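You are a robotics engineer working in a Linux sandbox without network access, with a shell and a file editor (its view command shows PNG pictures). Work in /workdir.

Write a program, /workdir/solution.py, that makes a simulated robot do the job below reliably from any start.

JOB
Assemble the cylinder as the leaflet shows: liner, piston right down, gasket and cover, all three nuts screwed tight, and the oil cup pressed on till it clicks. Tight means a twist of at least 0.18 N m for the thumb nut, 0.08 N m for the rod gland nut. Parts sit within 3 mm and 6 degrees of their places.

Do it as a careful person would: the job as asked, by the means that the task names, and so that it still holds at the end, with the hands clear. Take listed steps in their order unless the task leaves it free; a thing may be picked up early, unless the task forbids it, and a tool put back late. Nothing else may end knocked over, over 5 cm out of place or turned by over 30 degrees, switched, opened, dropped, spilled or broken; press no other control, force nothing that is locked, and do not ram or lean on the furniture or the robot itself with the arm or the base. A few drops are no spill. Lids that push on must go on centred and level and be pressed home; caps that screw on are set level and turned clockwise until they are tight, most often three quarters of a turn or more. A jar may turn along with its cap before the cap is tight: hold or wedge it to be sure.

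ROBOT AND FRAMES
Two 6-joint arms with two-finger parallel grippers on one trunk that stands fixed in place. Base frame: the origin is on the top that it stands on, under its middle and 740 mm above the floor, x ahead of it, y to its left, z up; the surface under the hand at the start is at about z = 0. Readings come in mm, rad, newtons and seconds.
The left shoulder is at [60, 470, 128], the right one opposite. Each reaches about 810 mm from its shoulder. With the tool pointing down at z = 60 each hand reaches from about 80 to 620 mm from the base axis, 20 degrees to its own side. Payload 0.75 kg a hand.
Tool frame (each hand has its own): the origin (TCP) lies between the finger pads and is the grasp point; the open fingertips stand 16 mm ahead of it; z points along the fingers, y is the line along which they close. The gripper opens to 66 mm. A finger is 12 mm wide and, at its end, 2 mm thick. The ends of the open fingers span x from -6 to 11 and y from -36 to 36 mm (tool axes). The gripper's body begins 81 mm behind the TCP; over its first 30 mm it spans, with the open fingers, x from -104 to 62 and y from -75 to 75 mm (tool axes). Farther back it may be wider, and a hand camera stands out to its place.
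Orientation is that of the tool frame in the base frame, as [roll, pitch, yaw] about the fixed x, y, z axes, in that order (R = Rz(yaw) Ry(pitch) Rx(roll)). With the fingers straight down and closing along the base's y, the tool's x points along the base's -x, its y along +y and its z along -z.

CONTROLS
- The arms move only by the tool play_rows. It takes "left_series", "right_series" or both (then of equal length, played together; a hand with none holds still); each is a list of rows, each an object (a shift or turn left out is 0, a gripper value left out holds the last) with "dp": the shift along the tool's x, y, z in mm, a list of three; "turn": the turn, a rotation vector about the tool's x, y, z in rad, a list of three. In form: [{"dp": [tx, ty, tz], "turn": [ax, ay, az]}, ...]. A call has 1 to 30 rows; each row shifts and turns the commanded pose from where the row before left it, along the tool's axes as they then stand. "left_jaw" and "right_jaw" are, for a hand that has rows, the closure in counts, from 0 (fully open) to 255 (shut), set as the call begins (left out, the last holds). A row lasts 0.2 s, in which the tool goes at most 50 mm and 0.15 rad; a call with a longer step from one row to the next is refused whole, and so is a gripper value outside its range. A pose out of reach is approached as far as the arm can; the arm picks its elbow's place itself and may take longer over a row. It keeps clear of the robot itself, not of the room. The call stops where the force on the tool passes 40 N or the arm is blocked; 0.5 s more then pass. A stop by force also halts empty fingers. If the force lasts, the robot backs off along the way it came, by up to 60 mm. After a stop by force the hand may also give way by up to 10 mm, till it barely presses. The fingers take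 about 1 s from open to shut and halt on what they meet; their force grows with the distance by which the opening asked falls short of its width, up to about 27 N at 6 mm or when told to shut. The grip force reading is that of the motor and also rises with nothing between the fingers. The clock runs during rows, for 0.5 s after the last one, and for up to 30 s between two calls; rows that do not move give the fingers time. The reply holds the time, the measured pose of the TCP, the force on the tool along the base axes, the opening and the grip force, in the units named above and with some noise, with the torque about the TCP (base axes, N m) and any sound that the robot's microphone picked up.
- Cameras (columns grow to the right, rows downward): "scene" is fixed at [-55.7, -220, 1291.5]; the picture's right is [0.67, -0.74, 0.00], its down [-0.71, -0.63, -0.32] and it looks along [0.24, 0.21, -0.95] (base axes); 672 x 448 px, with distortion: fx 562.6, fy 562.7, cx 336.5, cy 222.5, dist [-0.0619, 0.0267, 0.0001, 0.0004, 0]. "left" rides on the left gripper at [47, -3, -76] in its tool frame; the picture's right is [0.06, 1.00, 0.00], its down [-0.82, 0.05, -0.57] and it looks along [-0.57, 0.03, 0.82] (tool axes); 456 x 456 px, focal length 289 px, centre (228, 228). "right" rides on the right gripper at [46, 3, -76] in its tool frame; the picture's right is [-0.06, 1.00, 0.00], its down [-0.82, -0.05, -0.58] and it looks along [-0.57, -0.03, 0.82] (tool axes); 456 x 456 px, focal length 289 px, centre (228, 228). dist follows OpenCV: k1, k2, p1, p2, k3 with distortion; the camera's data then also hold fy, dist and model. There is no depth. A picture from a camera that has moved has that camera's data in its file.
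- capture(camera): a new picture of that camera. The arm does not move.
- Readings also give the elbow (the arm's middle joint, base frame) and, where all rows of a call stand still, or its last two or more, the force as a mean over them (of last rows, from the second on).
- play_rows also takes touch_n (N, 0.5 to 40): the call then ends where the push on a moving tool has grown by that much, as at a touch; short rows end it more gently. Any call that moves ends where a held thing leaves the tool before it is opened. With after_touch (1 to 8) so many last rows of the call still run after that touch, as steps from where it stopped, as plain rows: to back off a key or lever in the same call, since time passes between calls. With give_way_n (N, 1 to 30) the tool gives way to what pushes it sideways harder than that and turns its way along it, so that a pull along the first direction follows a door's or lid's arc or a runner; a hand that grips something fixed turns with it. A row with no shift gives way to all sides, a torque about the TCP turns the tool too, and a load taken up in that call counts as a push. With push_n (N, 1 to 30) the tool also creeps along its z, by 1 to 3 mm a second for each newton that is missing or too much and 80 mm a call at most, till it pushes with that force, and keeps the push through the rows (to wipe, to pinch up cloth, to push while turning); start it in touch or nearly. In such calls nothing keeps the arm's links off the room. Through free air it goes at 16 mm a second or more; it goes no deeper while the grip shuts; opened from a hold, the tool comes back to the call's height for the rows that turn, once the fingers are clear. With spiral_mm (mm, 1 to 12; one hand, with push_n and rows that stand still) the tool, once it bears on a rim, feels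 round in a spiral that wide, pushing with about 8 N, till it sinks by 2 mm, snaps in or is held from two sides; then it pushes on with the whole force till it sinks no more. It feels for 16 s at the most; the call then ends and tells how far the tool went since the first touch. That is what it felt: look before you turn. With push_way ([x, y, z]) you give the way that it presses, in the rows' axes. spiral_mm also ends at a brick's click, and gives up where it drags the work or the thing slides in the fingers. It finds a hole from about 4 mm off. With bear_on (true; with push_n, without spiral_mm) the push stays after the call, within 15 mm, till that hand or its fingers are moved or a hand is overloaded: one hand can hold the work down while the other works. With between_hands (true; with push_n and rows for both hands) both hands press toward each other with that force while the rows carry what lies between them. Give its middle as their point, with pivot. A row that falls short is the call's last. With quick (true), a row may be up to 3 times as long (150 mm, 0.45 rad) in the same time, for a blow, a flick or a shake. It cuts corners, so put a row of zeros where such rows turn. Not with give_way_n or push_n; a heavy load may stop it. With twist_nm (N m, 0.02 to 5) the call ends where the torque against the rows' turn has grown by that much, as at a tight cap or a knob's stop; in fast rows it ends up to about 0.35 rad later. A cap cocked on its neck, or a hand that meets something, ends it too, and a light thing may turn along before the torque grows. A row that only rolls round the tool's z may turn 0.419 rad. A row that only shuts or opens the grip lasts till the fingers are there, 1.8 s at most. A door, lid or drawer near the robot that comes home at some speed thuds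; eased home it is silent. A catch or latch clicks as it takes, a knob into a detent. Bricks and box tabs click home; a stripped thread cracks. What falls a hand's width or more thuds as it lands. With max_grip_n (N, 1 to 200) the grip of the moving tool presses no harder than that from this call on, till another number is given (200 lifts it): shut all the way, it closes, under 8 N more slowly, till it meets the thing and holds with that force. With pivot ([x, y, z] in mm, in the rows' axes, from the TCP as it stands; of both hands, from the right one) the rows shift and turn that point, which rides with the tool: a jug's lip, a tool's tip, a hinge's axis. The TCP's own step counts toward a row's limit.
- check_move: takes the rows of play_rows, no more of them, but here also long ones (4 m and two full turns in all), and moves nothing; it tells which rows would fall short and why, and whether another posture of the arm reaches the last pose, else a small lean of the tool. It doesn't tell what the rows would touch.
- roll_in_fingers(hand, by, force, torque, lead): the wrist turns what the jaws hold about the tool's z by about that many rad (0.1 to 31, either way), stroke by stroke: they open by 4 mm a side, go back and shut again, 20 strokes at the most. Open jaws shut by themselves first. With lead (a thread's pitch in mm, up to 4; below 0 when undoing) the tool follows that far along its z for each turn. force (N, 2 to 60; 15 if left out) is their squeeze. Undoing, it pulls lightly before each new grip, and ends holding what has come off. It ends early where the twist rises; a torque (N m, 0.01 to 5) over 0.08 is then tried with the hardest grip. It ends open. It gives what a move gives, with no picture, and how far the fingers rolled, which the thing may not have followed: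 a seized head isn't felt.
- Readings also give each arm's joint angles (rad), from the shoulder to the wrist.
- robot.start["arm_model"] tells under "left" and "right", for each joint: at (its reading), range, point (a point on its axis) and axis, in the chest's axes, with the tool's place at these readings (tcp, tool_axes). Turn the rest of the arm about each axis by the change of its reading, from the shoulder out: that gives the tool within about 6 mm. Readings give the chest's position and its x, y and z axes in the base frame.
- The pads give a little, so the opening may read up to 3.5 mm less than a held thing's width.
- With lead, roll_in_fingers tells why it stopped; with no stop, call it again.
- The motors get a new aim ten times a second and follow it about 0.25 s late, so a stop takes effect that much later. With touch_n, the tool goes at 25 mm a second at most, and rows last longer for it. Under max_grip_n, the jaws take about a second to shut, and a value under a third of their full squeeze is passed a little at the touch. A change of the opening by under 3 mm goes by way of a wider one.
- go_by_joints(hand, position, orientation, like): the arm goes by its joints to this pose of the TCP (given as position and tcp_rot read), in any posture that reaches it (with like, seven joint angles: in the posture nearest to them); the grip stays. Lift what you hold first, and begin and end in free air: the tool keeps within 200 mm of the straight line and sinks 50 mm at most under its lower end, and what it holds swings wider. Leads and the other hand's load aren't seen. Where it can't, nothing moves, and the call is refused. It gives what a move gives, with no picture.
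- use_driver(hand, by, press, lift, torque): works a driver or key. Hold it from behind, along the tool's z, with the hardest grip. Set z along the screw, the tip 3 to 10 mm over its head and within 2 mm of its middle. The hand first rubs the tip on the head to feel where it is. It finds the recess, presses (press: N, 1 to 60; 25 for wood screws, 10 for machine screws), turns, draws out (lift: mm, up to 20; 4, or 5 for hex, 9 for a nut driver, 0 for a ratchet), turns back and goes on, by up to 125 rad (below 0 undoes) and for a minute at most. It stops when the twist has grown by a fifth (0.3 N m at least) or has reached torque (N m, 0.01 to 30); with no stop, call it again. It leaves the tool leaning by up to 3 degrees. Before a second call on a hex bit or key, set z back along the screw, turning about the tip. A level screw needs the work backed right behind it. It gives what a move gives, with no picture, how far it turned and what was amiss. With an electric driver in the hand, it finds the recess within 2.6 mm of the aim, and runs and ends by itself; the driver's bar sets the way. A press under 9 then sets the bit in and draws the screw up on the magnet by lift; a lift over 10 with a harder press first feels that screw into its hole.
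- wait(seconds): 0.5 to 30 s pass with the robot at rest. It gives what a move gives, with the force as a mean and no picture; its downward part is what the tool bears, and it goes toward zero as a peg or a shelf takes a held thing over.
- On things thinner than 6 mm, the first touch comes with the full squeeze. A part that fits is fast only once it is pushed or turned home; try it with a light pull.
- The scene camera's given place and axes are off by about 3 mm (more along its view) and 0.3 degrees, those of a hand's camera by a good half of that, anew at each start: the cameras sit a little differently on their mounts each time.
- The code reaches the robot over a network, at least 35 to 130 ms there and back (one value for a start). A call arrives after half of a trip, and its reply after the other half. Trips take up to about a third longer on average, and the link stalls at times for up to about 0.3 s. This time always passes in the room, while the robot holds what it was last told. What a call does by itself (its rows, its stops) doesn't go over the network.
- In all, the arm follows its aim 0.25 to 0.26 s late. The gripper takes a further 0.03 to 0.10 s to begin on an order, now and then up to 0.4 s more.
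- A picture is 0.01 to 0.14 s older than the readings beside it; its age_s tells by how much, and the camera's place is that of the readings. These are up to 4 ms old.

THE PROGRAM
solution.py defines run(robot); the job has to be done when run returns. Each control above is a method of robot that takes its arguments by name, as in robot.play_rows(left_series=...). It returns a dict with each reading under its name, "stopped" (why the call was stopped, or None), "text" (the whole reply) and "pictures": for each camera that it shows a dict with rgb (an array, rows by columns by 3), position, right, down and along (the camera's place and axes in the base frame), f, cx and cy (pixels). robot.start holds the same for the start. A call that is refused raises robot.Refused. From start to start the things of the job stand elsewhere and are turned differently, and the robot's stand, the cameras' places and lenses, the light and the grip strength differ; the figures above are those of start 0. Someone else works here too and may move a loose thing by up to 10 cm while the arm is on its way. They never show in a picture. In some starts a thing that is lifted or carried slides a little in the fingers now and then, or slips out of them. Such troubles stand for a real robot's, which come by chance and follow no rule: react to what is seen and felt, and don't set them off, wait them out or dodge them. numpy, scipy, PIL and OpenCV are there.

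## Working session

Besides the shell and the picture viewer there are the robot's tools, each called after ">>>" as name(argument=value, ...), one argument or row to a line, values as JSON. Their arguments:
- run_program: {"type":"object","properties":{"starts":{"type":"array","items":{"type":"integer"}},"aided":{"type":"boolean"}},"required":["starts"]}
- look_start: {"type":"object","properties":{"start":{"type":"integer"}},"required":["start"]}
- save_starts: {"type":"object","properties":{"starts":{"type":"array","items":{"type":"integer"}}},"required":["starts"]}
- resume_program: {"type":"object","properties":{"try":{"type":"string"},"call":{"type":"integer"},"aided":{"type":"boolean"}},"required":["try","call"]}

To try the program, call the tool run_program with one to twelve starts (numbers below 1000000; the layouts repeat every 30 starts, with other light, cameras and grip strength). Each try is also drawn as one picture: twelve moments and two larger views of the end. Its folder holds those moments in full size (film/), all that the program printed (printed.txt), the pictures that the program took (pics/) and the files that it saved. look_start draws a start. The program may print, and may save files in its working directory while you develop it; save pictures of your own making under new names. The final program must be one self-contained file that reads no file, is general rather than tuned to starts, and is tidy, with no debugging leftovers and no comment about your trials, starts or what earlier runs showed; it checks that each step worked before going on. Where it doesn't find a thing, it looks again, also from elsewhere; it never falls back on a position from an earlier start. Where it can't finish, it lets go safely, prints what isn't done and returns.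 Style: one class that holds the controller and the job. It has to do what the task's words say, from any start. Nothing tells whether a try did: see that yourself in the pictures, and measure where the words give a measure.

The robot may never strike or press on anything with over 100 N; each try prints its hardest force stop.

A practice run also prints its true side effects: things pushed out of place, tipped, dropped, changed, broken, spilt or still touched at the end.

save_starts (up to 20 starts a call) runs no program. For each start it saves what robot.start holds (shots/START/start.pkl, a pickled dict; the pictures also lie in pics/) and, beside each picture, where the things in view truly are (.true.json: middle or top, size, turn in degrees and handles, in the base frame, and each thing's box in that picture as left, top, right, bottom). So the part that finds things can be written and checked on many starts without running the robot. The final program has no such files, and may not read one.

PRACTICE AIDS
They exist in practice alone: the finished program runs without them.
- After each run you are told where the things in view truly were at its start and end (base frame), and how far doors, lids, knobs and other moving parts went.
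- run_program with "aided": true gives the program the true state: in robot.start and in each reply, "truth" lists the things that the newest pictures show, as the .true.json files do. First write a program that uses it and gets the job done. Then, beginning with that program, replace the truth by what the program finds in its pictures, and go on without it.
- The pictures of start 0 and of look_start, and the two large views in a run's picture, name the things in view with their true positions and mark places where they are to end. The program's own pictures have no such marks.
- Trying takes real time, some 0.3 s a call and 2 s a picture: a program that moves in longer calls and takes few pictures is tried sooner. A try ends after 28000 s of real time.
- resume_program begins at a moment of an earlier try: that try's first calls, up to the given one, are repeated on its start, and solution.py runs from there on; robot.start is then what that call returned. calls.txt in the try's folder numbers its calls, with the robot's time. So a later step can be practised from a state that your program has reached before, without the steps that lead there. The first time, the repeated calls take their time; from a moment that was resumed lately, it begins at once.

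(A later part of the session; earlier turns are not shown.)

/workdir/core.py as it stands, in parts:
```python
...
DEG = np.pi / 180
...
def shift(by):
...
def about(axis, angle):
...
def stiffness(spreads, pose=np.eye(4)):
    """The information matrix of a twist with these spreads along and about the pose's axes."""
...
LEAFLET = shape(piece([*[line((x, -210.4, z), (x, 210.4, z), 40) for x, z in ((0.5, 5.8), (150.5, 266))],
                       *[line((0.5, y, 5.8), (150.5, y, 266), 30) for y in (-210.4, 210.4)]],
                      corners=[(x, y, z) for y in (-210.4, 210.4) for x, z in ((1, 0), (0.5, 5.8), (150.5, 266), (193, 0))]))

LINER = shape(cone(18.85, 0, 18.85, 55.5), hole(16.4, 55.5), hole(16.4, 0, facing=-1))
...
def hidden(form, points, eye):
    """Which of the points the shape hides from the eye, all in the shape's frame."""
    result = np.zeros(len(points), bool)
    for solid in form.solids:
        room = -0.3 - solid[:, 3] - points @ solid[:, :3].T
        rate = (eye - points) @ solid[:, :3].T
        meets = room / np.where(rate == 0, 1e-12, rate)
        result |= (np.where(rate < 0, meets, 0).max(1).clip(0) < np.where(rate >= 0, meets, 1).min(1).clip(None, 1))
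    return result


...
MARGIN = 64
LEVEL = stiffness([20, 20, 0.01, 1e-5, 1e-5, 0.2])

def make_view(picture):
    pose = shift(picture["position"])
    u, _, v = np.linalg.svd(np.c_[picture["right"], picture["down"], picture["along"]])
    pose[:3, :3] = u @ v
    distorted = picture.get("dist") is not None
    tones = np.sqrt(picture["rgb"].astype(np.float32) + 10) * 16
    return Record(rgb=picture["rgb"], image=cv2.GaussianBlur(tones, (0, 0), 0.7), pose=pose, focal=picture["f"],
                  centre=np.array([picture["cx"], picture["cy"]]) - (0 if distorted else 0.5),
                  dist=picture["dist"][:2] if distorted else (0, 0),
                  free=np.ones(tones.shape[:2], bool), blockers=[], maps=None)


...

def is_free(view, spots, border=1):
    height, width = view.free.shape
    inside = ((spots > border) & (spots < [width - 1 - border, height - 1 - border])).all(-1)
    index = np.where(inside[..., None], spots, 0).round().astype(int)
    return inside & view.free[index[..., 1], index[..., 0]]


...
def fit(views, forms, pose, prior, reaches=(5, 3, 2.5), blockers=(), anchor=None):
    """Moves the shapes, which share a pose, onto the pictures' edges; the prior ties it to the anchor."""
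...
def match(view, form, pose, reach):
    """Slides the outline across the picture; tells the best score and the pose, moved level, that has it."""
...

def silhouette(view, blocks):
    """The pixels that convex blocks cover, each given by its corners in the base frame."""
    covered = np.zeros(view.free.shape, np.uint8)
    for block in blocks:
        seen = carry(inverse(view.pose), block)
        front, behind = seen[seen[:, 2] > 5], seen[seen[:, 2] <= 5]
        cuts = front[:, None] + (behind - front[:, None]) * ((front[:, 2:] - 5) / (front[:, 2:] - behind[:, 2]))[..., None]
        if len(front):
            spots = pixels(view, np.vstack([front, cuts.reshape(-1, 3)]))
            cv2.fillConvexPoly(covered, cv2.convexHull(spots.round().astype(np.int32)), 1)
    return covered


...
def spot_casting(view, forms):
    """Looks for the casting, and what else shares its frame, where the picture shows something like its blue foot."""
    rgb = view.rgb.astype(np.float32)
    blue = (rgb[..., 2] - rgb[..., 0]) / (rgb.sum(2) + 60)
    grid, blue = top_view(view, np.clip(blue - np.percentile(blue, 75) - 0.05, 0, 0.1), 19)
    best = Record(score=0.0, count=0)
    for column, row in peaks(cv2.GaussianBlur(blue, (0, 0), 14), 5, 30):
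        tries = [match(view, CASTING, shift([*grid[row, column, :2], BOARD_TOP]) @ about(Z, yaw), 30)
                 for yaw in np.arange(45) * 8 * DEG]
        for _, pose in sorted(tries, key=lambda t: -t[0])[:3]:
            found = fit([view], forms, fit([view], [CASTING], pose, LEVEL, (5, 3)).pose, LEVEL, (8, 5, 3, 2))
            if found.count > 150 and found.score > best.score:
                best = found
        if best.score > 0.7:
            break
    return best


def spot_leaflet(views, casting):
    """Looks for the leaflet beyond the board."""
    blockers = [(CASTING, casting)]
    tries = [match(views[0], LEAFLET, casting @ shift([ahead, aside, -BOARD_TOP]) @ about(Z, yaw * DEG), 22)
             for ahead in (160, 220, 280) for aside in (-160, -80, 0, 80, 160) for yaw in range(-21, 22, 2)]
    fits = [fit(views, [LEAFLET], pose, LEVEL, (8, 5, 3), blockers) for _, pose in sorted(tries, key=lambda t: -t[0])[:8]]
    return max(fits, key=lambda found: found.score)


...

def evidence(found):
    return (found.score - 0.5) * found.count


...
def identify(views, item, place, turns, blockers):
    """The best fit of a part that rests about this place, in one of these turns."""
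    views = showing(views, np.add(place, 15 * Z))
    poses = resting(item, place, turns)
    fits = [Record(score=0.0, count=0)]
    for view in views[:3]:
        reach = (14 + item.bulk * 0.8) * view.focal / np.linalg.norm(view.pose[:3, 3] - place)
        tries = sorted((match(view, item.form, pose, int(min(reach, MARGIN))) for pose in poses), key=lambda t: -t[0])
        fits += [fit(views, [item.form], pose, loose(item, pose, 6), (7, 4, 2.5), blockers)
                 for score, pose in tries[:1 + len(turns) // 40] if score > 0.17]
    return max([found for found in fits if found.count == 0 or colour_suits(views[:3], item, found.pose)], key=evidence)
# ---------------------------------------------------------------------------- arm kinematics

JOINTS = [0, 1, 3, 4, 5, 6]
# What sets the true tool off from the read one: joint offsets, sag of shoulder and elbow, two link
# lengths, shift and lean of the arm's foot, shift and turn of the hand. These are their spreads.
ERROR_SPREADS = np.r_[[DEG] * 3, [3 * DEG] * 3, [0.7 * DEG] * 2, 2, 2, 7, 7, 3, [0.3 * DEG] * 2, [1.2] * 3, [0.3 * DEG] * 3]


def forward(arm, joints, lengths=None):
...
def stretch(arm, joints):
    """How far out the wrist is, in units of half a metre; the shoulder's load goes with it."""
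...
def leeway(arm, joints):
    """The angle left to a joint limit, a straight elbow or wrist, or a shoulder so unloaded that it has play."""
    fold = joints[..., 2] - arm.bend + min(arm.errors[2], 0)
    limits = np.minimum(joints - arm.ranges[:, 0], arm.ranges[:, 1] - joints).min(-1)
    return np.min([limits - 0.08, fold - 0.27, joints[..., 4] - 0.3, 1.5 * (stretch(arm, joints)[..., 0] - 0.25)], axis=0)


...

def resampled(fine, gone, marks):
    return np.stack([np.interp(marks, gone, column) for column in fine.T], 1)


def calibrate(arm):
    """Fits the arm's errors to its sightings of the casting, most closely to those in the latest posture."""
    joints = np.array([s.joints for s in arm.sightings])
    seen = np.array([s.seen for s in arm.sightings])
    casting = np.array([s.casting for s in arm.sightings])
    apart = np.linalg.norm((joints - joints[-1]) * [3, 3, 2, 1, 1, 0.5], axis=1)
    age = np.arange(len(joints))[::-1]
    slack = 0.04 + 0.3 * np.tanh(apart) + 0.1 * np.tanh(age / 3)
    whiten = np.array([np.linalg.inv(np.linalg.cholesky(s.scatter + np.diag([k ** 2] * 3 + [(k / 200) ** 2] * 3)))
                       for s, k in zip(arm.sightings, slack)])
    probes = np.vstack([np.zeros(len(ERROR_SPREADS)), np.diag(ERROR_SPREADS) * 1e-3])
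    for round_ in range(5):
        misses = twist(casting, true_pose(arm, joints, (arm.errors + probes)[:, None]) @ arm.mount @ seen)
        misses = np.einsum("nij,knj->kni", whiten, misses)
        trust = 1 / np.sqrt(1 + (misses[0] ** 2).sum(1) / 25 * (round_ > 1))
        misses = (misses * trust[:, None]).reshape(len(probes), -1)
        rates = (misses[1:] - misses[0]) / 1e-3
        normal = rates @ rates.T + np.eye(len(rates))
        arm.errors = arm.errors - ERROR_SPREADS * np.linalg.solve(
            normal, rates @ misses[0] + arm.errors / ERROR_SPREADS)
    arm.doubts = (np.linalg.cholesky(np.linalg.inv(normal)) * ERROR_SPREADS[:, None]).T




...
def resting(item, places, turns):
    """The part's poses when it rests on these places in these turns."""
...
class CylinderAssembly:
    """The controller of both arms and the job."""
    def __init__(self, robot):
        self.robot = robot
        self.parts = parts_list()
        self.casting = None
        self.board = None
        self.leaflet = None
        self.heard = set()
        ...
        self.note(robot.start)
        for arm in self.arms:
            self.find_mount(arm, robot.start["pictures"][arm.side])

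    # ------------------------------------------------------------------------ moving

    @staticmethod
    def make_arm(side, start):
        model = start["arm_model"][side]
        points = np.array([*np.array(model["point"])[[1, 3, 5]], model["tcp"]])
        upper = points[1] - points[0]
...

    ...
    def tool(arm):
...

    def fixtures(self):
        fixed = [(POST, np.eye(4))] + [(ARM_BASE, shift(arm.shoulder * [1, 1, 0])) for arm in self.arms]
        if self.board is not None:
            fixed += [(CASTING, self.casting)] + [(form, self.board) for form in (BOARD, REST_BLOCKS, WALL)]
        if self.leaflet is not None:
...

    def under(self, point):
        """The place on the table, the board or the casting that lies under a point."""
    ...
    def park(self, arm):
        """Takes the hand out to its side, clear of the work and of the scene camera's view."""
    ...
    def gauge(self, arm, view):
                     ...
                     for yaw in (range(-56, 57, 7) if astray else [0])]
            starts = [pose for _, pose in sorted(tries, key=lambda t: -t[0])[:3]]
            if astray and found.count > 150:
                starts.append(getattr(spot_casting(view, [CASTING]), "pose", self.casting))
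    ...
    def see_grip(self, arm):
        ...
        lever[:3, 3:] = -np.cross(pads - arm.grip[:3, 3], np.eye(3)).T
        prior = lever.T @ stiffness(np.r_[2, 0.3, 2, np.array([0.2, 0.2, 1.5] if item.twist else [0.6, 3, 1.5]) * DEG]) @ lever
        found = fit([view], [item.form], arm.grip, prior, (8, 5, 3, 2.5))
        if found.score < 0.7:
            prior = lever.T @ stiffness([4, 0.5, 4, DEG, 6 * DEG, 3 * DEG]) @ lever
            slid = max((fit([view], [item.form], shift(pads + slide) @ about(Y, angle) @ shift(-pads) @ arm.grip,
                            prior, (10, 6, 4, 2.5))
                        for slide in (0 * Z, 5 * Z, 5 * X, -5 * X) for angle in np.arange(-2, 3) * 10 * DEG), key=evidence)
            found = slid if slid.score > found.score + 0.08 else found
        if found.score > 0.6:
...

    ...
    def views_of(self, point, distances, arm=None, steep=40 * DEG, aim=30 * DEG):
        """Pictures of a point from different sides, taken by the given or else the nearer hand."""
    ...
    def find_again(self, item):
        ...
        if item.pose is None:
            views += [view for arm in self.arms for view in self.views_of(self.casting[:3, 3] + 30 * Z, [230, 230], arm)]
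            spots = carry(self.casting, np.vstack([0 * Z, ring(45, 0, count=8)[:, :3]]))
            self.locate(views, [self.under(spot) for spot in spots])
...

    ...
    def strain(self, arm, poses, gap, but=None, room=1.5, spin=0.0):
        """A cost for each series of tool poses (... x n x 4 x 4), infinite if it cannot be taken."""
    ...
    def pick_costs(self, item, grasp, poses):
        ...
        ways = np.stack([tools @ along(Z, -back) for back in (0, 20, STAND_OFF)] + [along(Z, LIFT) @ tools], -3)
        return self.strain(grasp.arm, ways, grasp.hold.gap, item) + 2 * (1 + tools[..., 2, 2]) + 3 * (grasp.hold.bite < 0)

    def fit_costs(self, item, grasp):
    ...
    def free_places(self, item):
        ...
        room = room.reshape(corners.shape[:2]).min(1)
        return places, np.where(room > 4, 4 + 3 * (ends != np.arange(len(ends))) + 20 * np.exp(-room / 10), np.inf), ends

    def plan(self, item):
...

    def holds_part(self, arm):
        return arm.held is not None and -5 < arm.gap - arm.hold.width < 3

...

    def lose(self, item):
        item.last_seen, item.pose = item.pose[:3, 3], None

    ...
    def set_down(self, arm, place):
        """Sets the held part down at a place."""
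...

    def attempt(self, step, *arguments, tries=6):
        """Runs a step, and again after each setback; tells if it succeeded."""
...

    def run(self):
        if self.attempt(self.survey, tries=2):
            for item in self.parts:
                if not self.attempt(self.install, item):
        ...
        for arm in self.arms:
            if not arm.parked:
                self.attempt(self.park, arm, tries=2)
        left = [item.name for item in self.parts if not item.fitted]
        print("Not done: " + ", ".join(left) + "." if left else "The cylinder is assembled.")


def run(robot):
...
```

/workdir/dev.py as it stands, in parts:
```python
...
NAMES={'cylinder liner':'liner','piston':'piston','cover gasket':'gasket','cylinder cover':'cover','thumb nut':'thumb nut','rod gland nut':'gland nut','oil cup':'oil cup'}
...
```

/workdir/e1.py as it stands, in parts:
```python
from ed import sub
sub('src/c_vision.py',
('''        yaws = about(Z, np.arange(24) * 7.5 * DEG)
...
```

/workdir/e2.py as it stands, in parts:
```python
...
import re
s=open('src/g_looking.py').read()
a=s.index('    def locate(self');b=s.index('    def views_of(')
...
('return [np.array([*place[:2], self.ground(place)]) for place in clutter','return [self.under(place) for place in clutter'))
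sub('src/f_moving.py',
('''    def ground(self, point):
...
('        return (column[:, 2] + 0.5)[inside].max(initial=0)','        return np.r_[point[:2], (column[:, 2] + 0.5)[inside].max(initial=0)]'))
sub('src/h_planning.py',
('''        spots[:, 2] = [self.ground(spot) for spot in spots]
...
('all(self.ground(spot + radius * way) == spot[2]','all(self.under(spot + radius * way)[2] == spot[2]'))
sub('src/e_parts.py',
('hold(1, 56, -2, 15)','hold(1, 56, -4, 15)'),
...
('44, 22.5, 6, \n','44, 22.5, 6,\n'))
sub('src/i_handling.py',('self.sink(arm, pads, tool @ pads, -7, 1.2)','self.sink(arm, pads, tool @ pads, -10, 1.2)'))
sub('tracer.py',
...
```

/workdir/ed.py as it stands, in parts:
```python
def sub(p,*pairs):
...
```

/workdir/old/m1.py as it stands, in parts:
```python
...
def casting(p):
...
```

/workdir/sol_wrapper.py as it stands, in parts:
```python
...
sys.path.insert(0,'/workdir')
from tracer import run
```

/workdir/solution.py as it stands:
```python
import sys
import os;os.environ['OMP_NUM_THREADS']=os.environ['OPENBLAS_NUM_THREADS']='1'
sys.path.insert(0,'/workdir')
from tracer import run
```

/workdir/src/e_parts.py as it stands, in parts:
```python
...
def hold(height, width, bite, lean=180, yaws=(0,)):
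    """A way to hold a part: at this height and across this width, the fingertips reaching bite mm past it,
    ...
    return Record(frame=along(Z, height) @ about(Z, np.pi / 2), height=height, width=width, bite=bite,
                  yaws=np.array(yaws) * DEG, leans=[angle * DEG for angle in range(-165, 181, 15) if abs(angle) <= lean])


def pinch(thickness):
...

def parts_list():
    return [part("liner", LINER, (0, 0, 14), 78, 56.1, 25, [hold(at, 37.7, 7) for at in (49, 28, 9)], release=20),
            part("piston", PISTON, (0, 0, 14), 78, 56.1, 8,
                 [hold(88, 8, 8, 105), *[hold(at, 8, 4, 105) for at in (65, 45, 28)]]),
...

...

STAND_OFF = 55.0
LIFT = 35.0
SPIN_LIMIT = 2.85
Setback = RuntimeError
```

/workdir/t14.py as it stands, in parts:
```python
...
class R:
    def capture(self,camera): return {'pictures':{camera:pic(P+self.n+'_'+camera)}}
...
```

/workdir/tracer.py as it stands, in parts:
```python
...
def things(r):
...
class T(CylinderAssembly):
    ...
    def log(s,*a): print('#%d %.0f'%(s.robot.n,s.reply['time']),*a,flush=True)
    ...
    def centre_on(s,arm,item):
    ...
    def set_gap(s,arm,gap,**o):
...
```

```bash
cd /workdir && cp -r src src_ctx7 && cat ed.py && python3 - <<'E'
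from ed import sub
sub('src/b_shapes.py',
('''                      corners=[(x, y, z) for y in (-210.4, 210.4) for x, z in ((1, 0), (0.5, 5.8), (150.5, 266), (193, 0))]))''',
'''                      corners=[(x, y, z) for y in (-210.4, 210.4)
                               for x, z in ((1, 0), (0.5, 5.8), (150.5, 266), (193, 0))]))'''),
('''        result |= (np.where(rate < 0, meets, 0).max(1).clip(0) < np.where(rate >= 0, meets, 1).min(1).clip(None, 1))
    return result
''','''        result |= np.where(rate < 0, meets, 0).max(1).clip(0) < np.where(rate >= 0, meets, 1).min(1).clip(None, 1)
    return result
'''))
sub('src/c_vision.py',
('''        cuts = front[:, None] + (behind - front[:, None]) * ((front[:, 2:] - 5) / (front[:, 2:] - behind[:, 2]))[..., None]
''','''        shares = (front[:, 2:] - 5) / (front[:, 2:] - behind[:, 2])
        cuts = front[:, None] + (behind - front[:, None]) * shares[..., None]
'''),
('''    fits = [fit(views, [LEAFLET], pose, LEVEL, (8, 5, 3), blockers) for _, pose in sorted(tries, key=lambda t: -t[0])[:8]]
''','''    fits = [fit(views, [LEAFLET], pose, LEVEL, (8, 5, 3), blockers) for _, pose in leading(tries, 8)]
'''),
('''        for _, pose in sorted(tries, key=lambda t: -t[0])[:3]:
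''','''        for _, pose in leading(tries, 3):
'''),
('''        tries = sorted((match(view, item.form, pose, int(min(reach, MARGIN))) for pose in poses), key=lambda t: -t[0])
''','''        tries = [match(view, item.form, pose, int(min(reach, MARGIN))) for pose in poses]
'''),
('''for score, pose in tries[:1 + len(turns) // 40] if score > 0.17]''','''for score, pose in leading(tries, 1 + len(turns) // 40) if score > 0.17]'''),
('''def silhouette(view, blocks):''','''def leading(matches, count):
    """The best of these matches, the very best first."""
    return sorted(matches, key=lambda pair: -pair[0])[:count]


def silhouette(view, blocks):'''),
('''def make_view(picture):
''','''def make_view(picture):
    """A picture with its camera; free marks the pixels that show the scene, blockers hide parts of it."""
'''),
('''def is_free(view, spots, border=1):
''','''def is_free(view, spots, border=1):
    """Which of these pixels lie in the picture and show the scene."""
'''),
('''def evidence(found):
''','''def evidence(found):
    """The weight of a fit, which grows with the number of outline points that bear it out."""
'''),
('''key=evidence)
''','''key=evidence)


'''))
sub('src/d_kinematics.py',
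('''ERROR_SPREADS = np.r_[[DEG] * 3, [3 * DEG] * 3, [0.7 * DEG] * 2, 2, 2, 7, 7, 3, [0.3 * DEG] * 2, [1.2] * 3, [0.3 * DEG] * 3]
''','''ERROR_SPREADS = np.r_[[DEG] * 3, [3 * DEG] * 3, [0.7 * DEG] * 2, 2, 2,
                      7, 7, 3, [0.3 * DEG] * 2, [1.2] * 3, [0.3 * DEG] * 3]
'''),
('''    return np.min([limits - 0.08, fold - 0.27, joints[..., 4] - 0.3, 1.5 * (stretch(arm, joints)[..., 0] - 0.25)], axis=0)
''','''    load = stretch(arm, joints)[..., 0]
    return np.min([limits - 0.08, fold - 0.27, joints[..., 4] - 0.3, 1.5 * (load - 0.25)], axis=0)
'''),
('''def resampled(fine, gone, marks):
''','''def resampled(fine, gone, marks):
    """The joint readings of a spaced route at these distances from its start."""
'''),
('''ERROR_SPREADS[:, None]).T


''','''ERROR_SPREADS[:, None]).T
'''))
sub('src/e_parts.py',
('''                  yaws=np.array(yaws) * DEG, leans=[angle * DEG for angle in range(-165, 181, 15) if abs(angle) <= lean])
''','''                  yaws=np.array(yaws) * DEG,
                  leans=[angle * DEG for angle in range(-165, 181, 15) if abs(angle) <= lean])
'''),
('''def parts_list():
''','''def parts_list():
    """The parts in the order in which the leaflet has them fitted."""
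'''),
('''STAND_OFF = 55.0
LIFT = 35.0
SPIN_LIMIT = 2.85
Setback = RuntimeError
''','''# ---------------------------------------------------------------------------- the controller

STAND_OFF = 55.0    # how far from a part the hand begins to close in on it
LIFT = 35.0         # how high a part is raised before it is carried off
SPIN_LIMIT = 2.85   # how far the wrist rolls to either side
Setback = RuntimeError
'''))
sub('src/g_looking.py',
('''        prior = lever.T @ stiffness(np.r_[2, 0.3, 2, np.array([0.2, 0.2, 1.5] if item.twist else [0.6, 3, 1.5]) * DEG]) @ lever
''','''        wobble = np.array([0.2, 0.2, 1.5] if item.twist else [0.6, 3, 1.5]) * DEG
        prior = lever.T @ stiffness([2, 0.3, 2, *wobble]) @ lever
'''),
('''            slid = max((fit([view], [item.form], shift(pads + slide) @ about(Y, angle) @ shift(-pads) @ arm.grip,
                            prior, (10, 6, 4, 2.5))
                        for slide in (0 * Z, 5 * Z, 5 * X, -5 * X) for angle in np.arange(-2, 3) * 10 * DEG), key=evidence)
''','''            starts = [shift(pads + slide) @ about(Y, angle) @ shift(-pads) @ arm.grip
                      for slide in (0 * Z, 5 * Z, 5 * X, -5 * X) for angle in np.arange(-2, 3) * 10 * DEG]
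            slid = max((fit([view], [item.form], start, prior, (10, 6, 4, 2.5)) for start in starts), key=evidence)
'''),
('''            views += [view for arm in self.arms for view in self.views_of(self.casting[:3, 3] + 30 * Z, [230, 230], arm)]
''','''            for arm in self.arms:
                views += self.views_of(self.casting[:3, 3] + 30 * Z, [230, 230], arm)
'''),
('''            starts = [pose for _, pose in sorted(tries, key=lambda t: -t[0])[:3]]
''','''            starts = [pose for _, pose in leading(tries, 3)]
'''))
sub('src/h_planning.py',
('''        return self.strain(grasp.arm, ways, grasp.hold.gap, item) + 2 * (1 + tools[..., 2, 2]) + 3 * (grasp.hold.bite < 0)
''','''        awkward = 2 * (1 + tools[..., 2, 2]) + 3 * (grasp.hold.bite < 0)
        return self.strain(grasp.arm, ways, grasp.hold.gap, item) + awkward
'''),
('''        return places, np.where(room > 4, 4 + 3 * (ends != np.arange(len(ends))) + 20 * np.exp(-room / 10), np.inf), ends
''','''        tolls = 4 + 3 * (ends != np.arange(len(ends))) + 20 * np.exp(-room / 10)
        return places, np.where(room > 4, tolls, np.inf), ends
'''))
E
python3 build.py; awk 'length>120{print FILENAME": "FNR": "length}' core.py; grep -n -B3 -A1 "^# -----" core.py | grep -vE "^--" | cut -c1-60 | head -60
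```

```text
def sub(p,*pairs):
    p='/workdir/'+p;s=open(p).read()
    for a,b in pairs:
        assert s.count(a)==1,(p,a,s.count(a))
        s=s.replace(a,b)
    open(p,'w').write(s)
17-DEG = np.pi / 180
18-
19-
20:# -------------------------------------------------------
21-
90-DOWN = about(Y, np.pi)
91-
92-
93:# -------------------------------------------------------
94-# A shape has edge points (place, tangent and the normal 
284-    return edges[:, :3], edges[:, 3:6]
285-
286-
287:# ------------------------------------------------------
288-
565-    return max([found for found in fits if found.count =
566-
567-
568:# ------------------------------------------------------
569-
677-    arm.doubts = (np.linalg.cholesky(np.linalg.inv(norma
678-
679-
680:# ------------------------------------------------------
681-
746-    return int(np.clip(round(255 * (1 - gap / FULL_GAP))
747-
748-
749:# ------------------------------------------------------
750-
```

```bash
cd /workdir && python3 - <<'E'
from ed import sub
sub('src/i_handling.py',
('''    def attempt(self, step, *arguments, tries=6):''','''    def withdraw(self, arm):
        """Leaves the hand empty and out at its side."""
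        if not arm.parked:
            self.park(arm)
        if arm.held:
            pose = self.tool(arm) @ arm.grip
            self.set_down(arm, resting(arm.held, self.under(pose[:3, 3]), shift(-pose[:3, 3]) @ pose))
            self.park(arm)

    def attempt(self, step, *arguments, tries=6):'''),
('''    def run(self):
''','''    def run(self):
        """Fits the parts in their order, stops at one that cannot be fitted, and tells how far it got."""
'''),
('''            if not arm.parked:
                self.attempt(self.park, arm, tries=2)
''','''            self.attempt(self.withdraw, arm, tries=2)
'''),
('''    def lose(self, item):
''','''    @staticmethod
    def lose(item):
        """Marks a part as one that has to be found again."""
'''),
('''    def holds_part(self, arm):
''','''    @staticmethod
    def holds_part(arm):
        """Whether the fingers stand as wide as the part that they should hold."""
'''))
sub('src/f_moving.py',
('''    def make_arm(side, start):
''','''    def make_arm(side, start):
        """An arm's build, what is known of its errors, and what it holds."""
'''),
('''    def fixtures(self):
''','''    def fixtures(self):
        """The shapes and poses of all that is known but the parts."""
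'''))
E
python3 build.py && cp core.py solution.py && python3 -c "import solution"
```

```text
(no output)
```

>>> run_program(
  starts=[1011,1012],
)

```text
start 1011: the program ran to its end; ended at 1223 s after 884 calls; force stops 0; side effects: none; picture: runs/032_start1011/film.png
truly, at the start (base frame, mm): cylinder liner middle [225.0, 148.0, 37.0], turned -121.0 degrees; piston middle [416.0, 91.0, 38.0], turned -109.0 degrees; cover gasket middle [195.0, 265.0, 22.0], turned -90.0 degrees; cylinder cover middle [382.0, 302.0, 19.0], turned 40.0 degrees; thumb nut middle [237.0, -115.0, 22.0], turned 38.0 degrees; thumb nut middle [263.0, -200.0, 22.0], turned 36.0 degrees; rod gland nut middle [330.0, -97.0, 17.0], turned 51.0 degrees; oil cup middle [388.0, -46.0, 16.0], turned -3.0 degrees; cylinder casting middle [235.0, 20.0, 53.0], turned -90.0 degrees; leaflet middle [525.0, 20.0, 133.0], turned -90.0 degrees; cylinder board middle [250.0, 20.0, 11.0], turned -90.0 degrees
truly, at the end (base frame, mm): piston middle [235.0, 20.0, 73.0], turned -124.0 degrees; cover gasket middle [234.0, 20.0, 80.0], turned -90.0 degrees; cylinder cover middle [235.0, 20.0, 93.0], turned -90.0 degrees; thumb nut middle [235.0, 60.0, 100.0], turned 129.0 degrees; thumb nut middle [235.0, -20.0, 100.0], turned -39.0 degrees; rod gland nut middle [235.0, 20.0, 107.0], turned -144.0 degrees; oil cup middle [192.0, 20.0, 73.0], turned -17.0 degrees
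Setback: the thumb nut is not in the fingers.
Setback: the thumb nut is not where it was.
The cylinder is assembled.

start 1012: the program ran to its end; ended at 961 s after 741 calls; force stops 0; side effects: none; picture: runs/032_start1012/film.png
truly, at the start (base frame, mm): cylinder liner middle [190.0, 105.0, 37.0], turned -88.0 degrees; piston middle [410.0, 114.0, 41.0], turned 141.0 degrees; cover gasket middle [195.0, 215.0, 22.0], turned -90.0 degrees; cylinder cover middle [295.0, 215.0, 22.0], turned -92.0 degrees; thumb nut middle [206.0, -168.0, 22.0], turned -63.0 degrees; thumb nut middle [241.0, -243.0, 22.0], turned -152.0 degrees; rod gland nut middle [356.0, -136.0, 17.0], turned 44.0 degrees; oil cup middle [300.0, -233.0, 25.0], turned 44.0 degrees; cylinder casting middle [235.0, -30.0, 53.0], turned -90.0 degrees; leaflet middle [511.0, -2.0, 133.0], turned -91.0 degrees; cylinder board middle [250.0, -30.0, 11.0], turned -90.0 degrees
truly, at the end (base frame, mm): piston middle [235.0, -30.0, 73.0], turned 125.0 degrees; cover gasket middle [235.0, -30.0, 80.0], turned -90.0 degrees; cylinder cover middle [236.0, -31.0, 93.0], turned -90.0 degrees; thumb nut middle [236.0, 10.0, 100.0], turned 69.0 degrees; thumb nut middle [235.0, -70.0, 100.0], turned -12.0 degrees; rod gland nut middle [236.0, -31.0, 107.0], turned -150.0 degrees; oil cup middle [192.0, -30.0, 73.0], turned -1.0 degrees; cylinder casting middle [235.0, -30.0, 53.0], turned -90.0 degrees
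The cylinder is assembled.
```

View /workdir/runs/032_start1011/film.png

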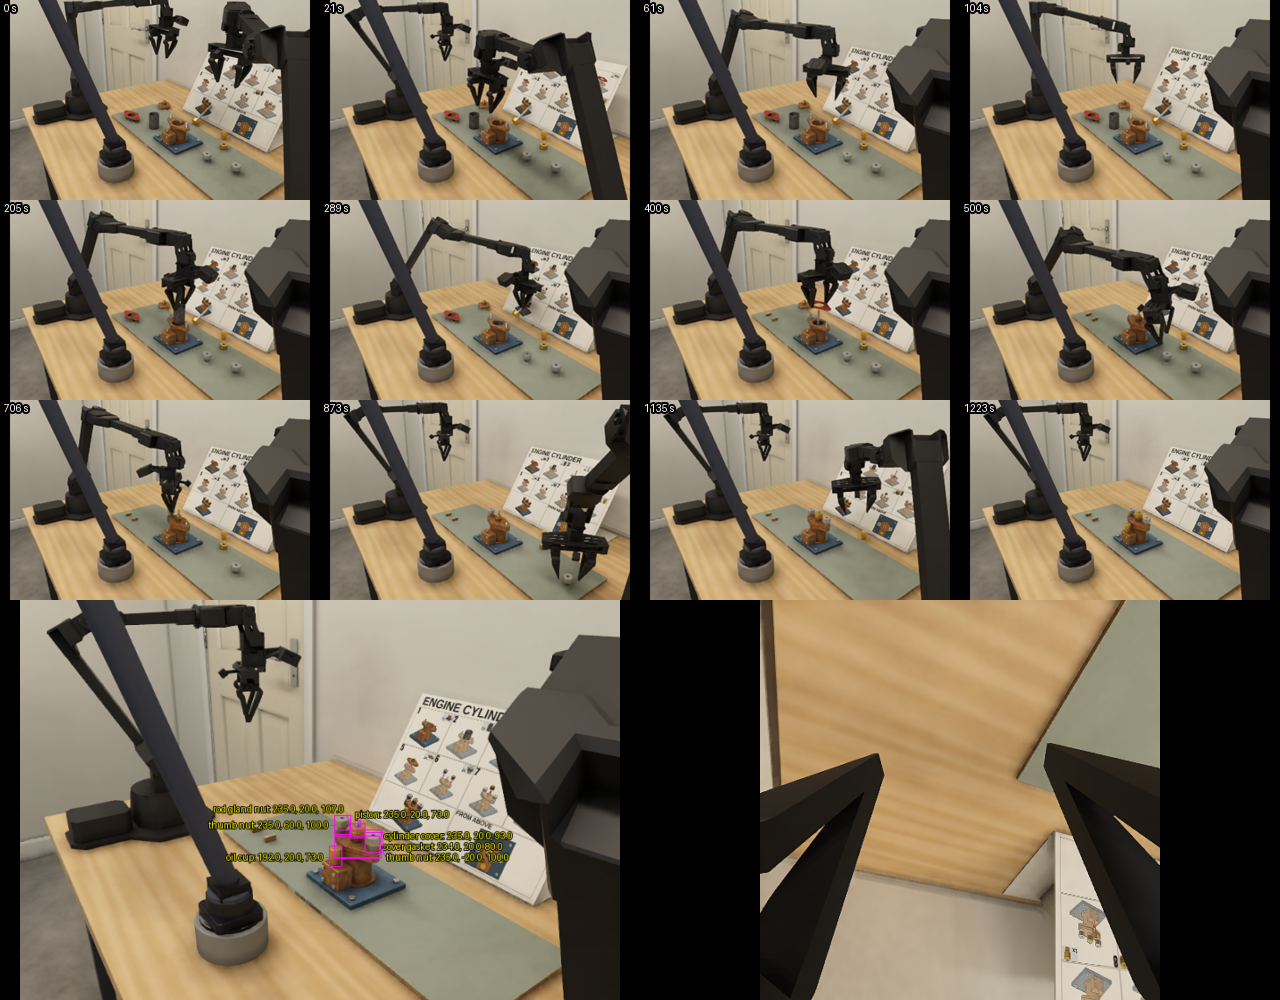

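```bash
cd /workdir; grep -nE "stop|left the tool|heard|thud" runs/032_start1011/calls.txt | cut -c1-200 | head; sed -n 1,6p runs/032_start1011/calls.txt | cut -c1-200; cat dev.py | head -60
```

```text
1 4.7 s play_rows
2 8.7 s play_rows
3 8.7 s capture
4 15.7 s play_rows
5 16.7 s wait
6 16.8 s capture
import sys,pickle,time,json
sys.path.insert(0,'/workdir')
from core import *
import core
np.set_printoptions(precision=2,suppress=True,linewidth=170)
NAMES={'cylinder liner':'liner','piston':'piston','cover gasket':'gasket','cylinder cover':'cover','thumb nut':'thumb nut','rod gland nut':'gland nut','oil cup':'oil cup'}
def draw(view,items,scale=2,crop=None,flip=True,text=''):
    im=cv2.resize(view.rgb[...,::-1],None,fx=scale,fy=scale,interpolation=cv2.INTER_CUBIC)
    for k,(form,pose) in enumerate(items):
        for u in visible_edges(view,form,pose,[it for j,it in enumerate(items) if j!=k])[1]:
            cv2.circle(im,tuple(((u+.5)*scale*16-8).astype(int)),11,(0,255,0) if k else (255,0,255),-1,cv2.LINE_AA,4)
    if crop is not None:
        c=(np.clip(project(view,[crop[0]])[0],crop[1],np.array(view.free.shape[::-1])-crop[1])*scale).astype(int);r=int(crop[1]*scale);im=im[c[1]-r:c[1]+r,c[0]-r:c[0]+r]
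    im=im[::-1,::-1].copy() if flip else im
    cv2.putText(im,text,(3,14),0,0.5,(0,255,255),1);return im
def tw(x): return '[%s | %s]'%(' '.join('%.2f'%v for v in x[:3]),' '.join('%.2f'%v for v in x[3:]/DEG))
def load_truth(job,things):
    nuts=0
    for t in things:
        c=np.array(t['centre'])
        if t['name']=='cylinder casting': job.casting=job.board=shift([c[0],c[1],9])
        elif t['name']=='leaflet': job.leaflet=shift([c[0],c[1],0])@about(Z,(t['yaw']+90)*DEG)@along(X,-96.5)
        elif t['name'] in NAMES:
            its=[p for p in job.parts if p.name==NAMES[t['name']]];it=its[0]
            if len(its)>1: it=its[nuts];nuts+=1
            it.pose=shift([c[0],c[1],t['foot_top_z'][0]])@about(Z,(t['yaw']+90)*DEG);it.truth=t
def saved_truth(n):
    out={}
    for cam in('scene','left','right'):
        for f in __import__('glob').glob(f'/workdir/shots/{n%30}/pics/*{cam}.true.json'):
            for t in json.load(open(f))['things']: out[(t['name'],tuple(t['centre']))]=t
    return list(out.values())

class Counted:
    def __init__(s,robot,n=0): s.r=robot;s.n=n;s.start=robot.start;s.Refused=robot.Refused
    def __getattr__(s,name):
        f=getattr(s.r,name)
        def g(**k):
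            out=f(**k);s.n+=1;s.last=out;return out
        return g
class Dev(CylinderAssembly):
    verbose=True;npic=0
    def __init__(s,robot): super().__init__(Counted(robot))
    def note(s,r):
        s.reply=r
        if r.get('heard'): print('   HEARD',r['heard'],'at call',s.robot.n)
        return super().note(r)
    def tail(s):
        t=s.reply['text'];return t[t.find('chest axes'):].split('\n',1)[-1].replace('\n',' | ')[:400]
    def say(s,arm,tag,target=None):
        print('#%d %6.1f %-10s'%(s.robot.n,s.reply['time'],tag),tw(twist(target,s.tool(arm))) if target is not None else '','F',arm.force,'M',np.array(s.reply[arm.side+'_moment']),'gap',arm.gap,s.reply[arm.side+'_gripper_force'],(s.reply['stopped'] or '')[:60])
    def snap(s,arm,tag,crop=None):
        v=s.look(arm);s.npic+=1
        its=[(a.held.form,s.tool(a)@a.grip) for a in s.arms if a.held]+[(CASTING,s.casting)]+s.standing()
        cv2.imwrite(f'd{s.npic:02d}.png',draw(v,its,2,crop,flip=False,text=''))
        print('   look',s.npic,tag,'score %.2f n %d'%(v.gauge.score,v.gauge.count),tw(twist(s.casting,v.gauge.pose)));return v
    def save(s,tag):
        d={k:v for k,v in vars(s).items() if k not in('robot','reply')};d['calls']=s.robot.n
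        pickle.dump(d,open(f'state_{tag}.pkl','wb'));print('SAVED',tag,'at call',s.robot.n)
    @classmethod
```

```bash
cd /workdir && for d in runs/032_start1011 runs/032_start1012 runs/031_start7 runs/031_start43; do echo $d; ls -l --time-style=full-iso $d/solution.py $d/printed.txt $d/film.png | awk '{print $7,$9}'; ls -lt --time-style=full-iso $d/pics | awk 'NR==2{print $7,$9} END{print $7,$9}'; done; nproc; python3 -c "import threadpoolctl; print(threadpoolctl.threadpool_info())"; env | grep -i thread
```

```text
runs/032_start1011
00:00:00.000000000 runs/032_start1011/film.png
02:21:21.059443115 runs/032_start1011/printed.txt
01:48:40.743706324 runs/032_start1011/solution.py
00:00:00.000000000 000_left.json
00:00:00.000000000 932_right.png
runs/032_start1012
00:00:00.000000000 runs/032_start1012/film.png
02:15:40.023431362 runs/032_start1012/printed.txt
01:48:39.899375525 runs/032_start1012/solution.py
00:00:00.000000000 000_left.json
00:00:00.000000000 788_right.png
runs/031_start7
00:00:00.000000000 runs/031_start7/film.png
01:42:21.051362469 runs/031_start7/printed.txt
01:05:49.267399996 runs/031_start7/solution.py
00:00:00.000000000 000_left.json
00:00:00.000000000 830_right.png
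runs/031_start43
00:00:00.000000000 runs/031_start43/film.png
01:43:12.223364232 runs/031_start43/printed.txt
01:05:50.311659134 runs/031_start43/solution.py
00:00:00.000000000 000_left.json
00:00:00.000000000 877_right.png
2Traceback (most recent call last):
  File "<string>", line 1, in <module>
    import threadpoolctl; print(threadpoolctl.threadpool_info())
    ^^^^^^^^^^^^^^^^^^^^
ModuleNotFoundError: No module named 'threadpoolctl'
```

```bash
cd /workdir && cat > gauger.py <<'E'
"""practice harness: after tightening, undoes each nut and records torque against its true turn"""
from tracer import *
import tracer
class G(T):
    def nut_yaw(s,arm,item):
        r=s.robot.capture(camera=arm.side)
        t=[t['yaw'] for t in things(r) if NAMES.get(t['name'])==item.name and np.linalg.norm(t['centre'][:2]-item.pose[:2,3])<15]
        return t[0] if t else np.nan
    def screw(s,arm,item):
        super().screw(arm,item)
        y1=s.nut_yaw(arm,item);R=CylinderAssembly.roll
        s.set_gap(arm,item.holds[0].width+6.5);s.centre_on(arm,item);R(s,arm,1.5);s.centre_on(arm,item);s.set_gap(arm,0)
        rel=lambda:(y1-s.nut_yaw(arm,item)+180)%360-180
        out=[]
        for k in range(9): tq=R(s,arm,-0.15,0.05);out.append((rel(),round(tq,3)))
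        s.log('UNDO',item.name,json.dumps([[float(a),float(b)] for a,b in out]));out=[]
        for k in range(24): tq=R(s,arm,0.07,0.05);out.append((rel(),round(tq,3)))
        s.log('REDO',item.name,json.dumps([[float(a),float(b)] for a,b in out]))
tracer.T=G
E
sed 's/from tracer import run/import gauger\nfrom tracer import run/' sol_wrapper.py > solution.py; cat solution.py
```

```text
import sys
import os;os.environ['OMP_NUM_THREADS']=os.environ['OPENBLAS_NUM_THREADS']='1'
sys.path.insert(0,'/workdir')
import gauger
from tracer import run
```

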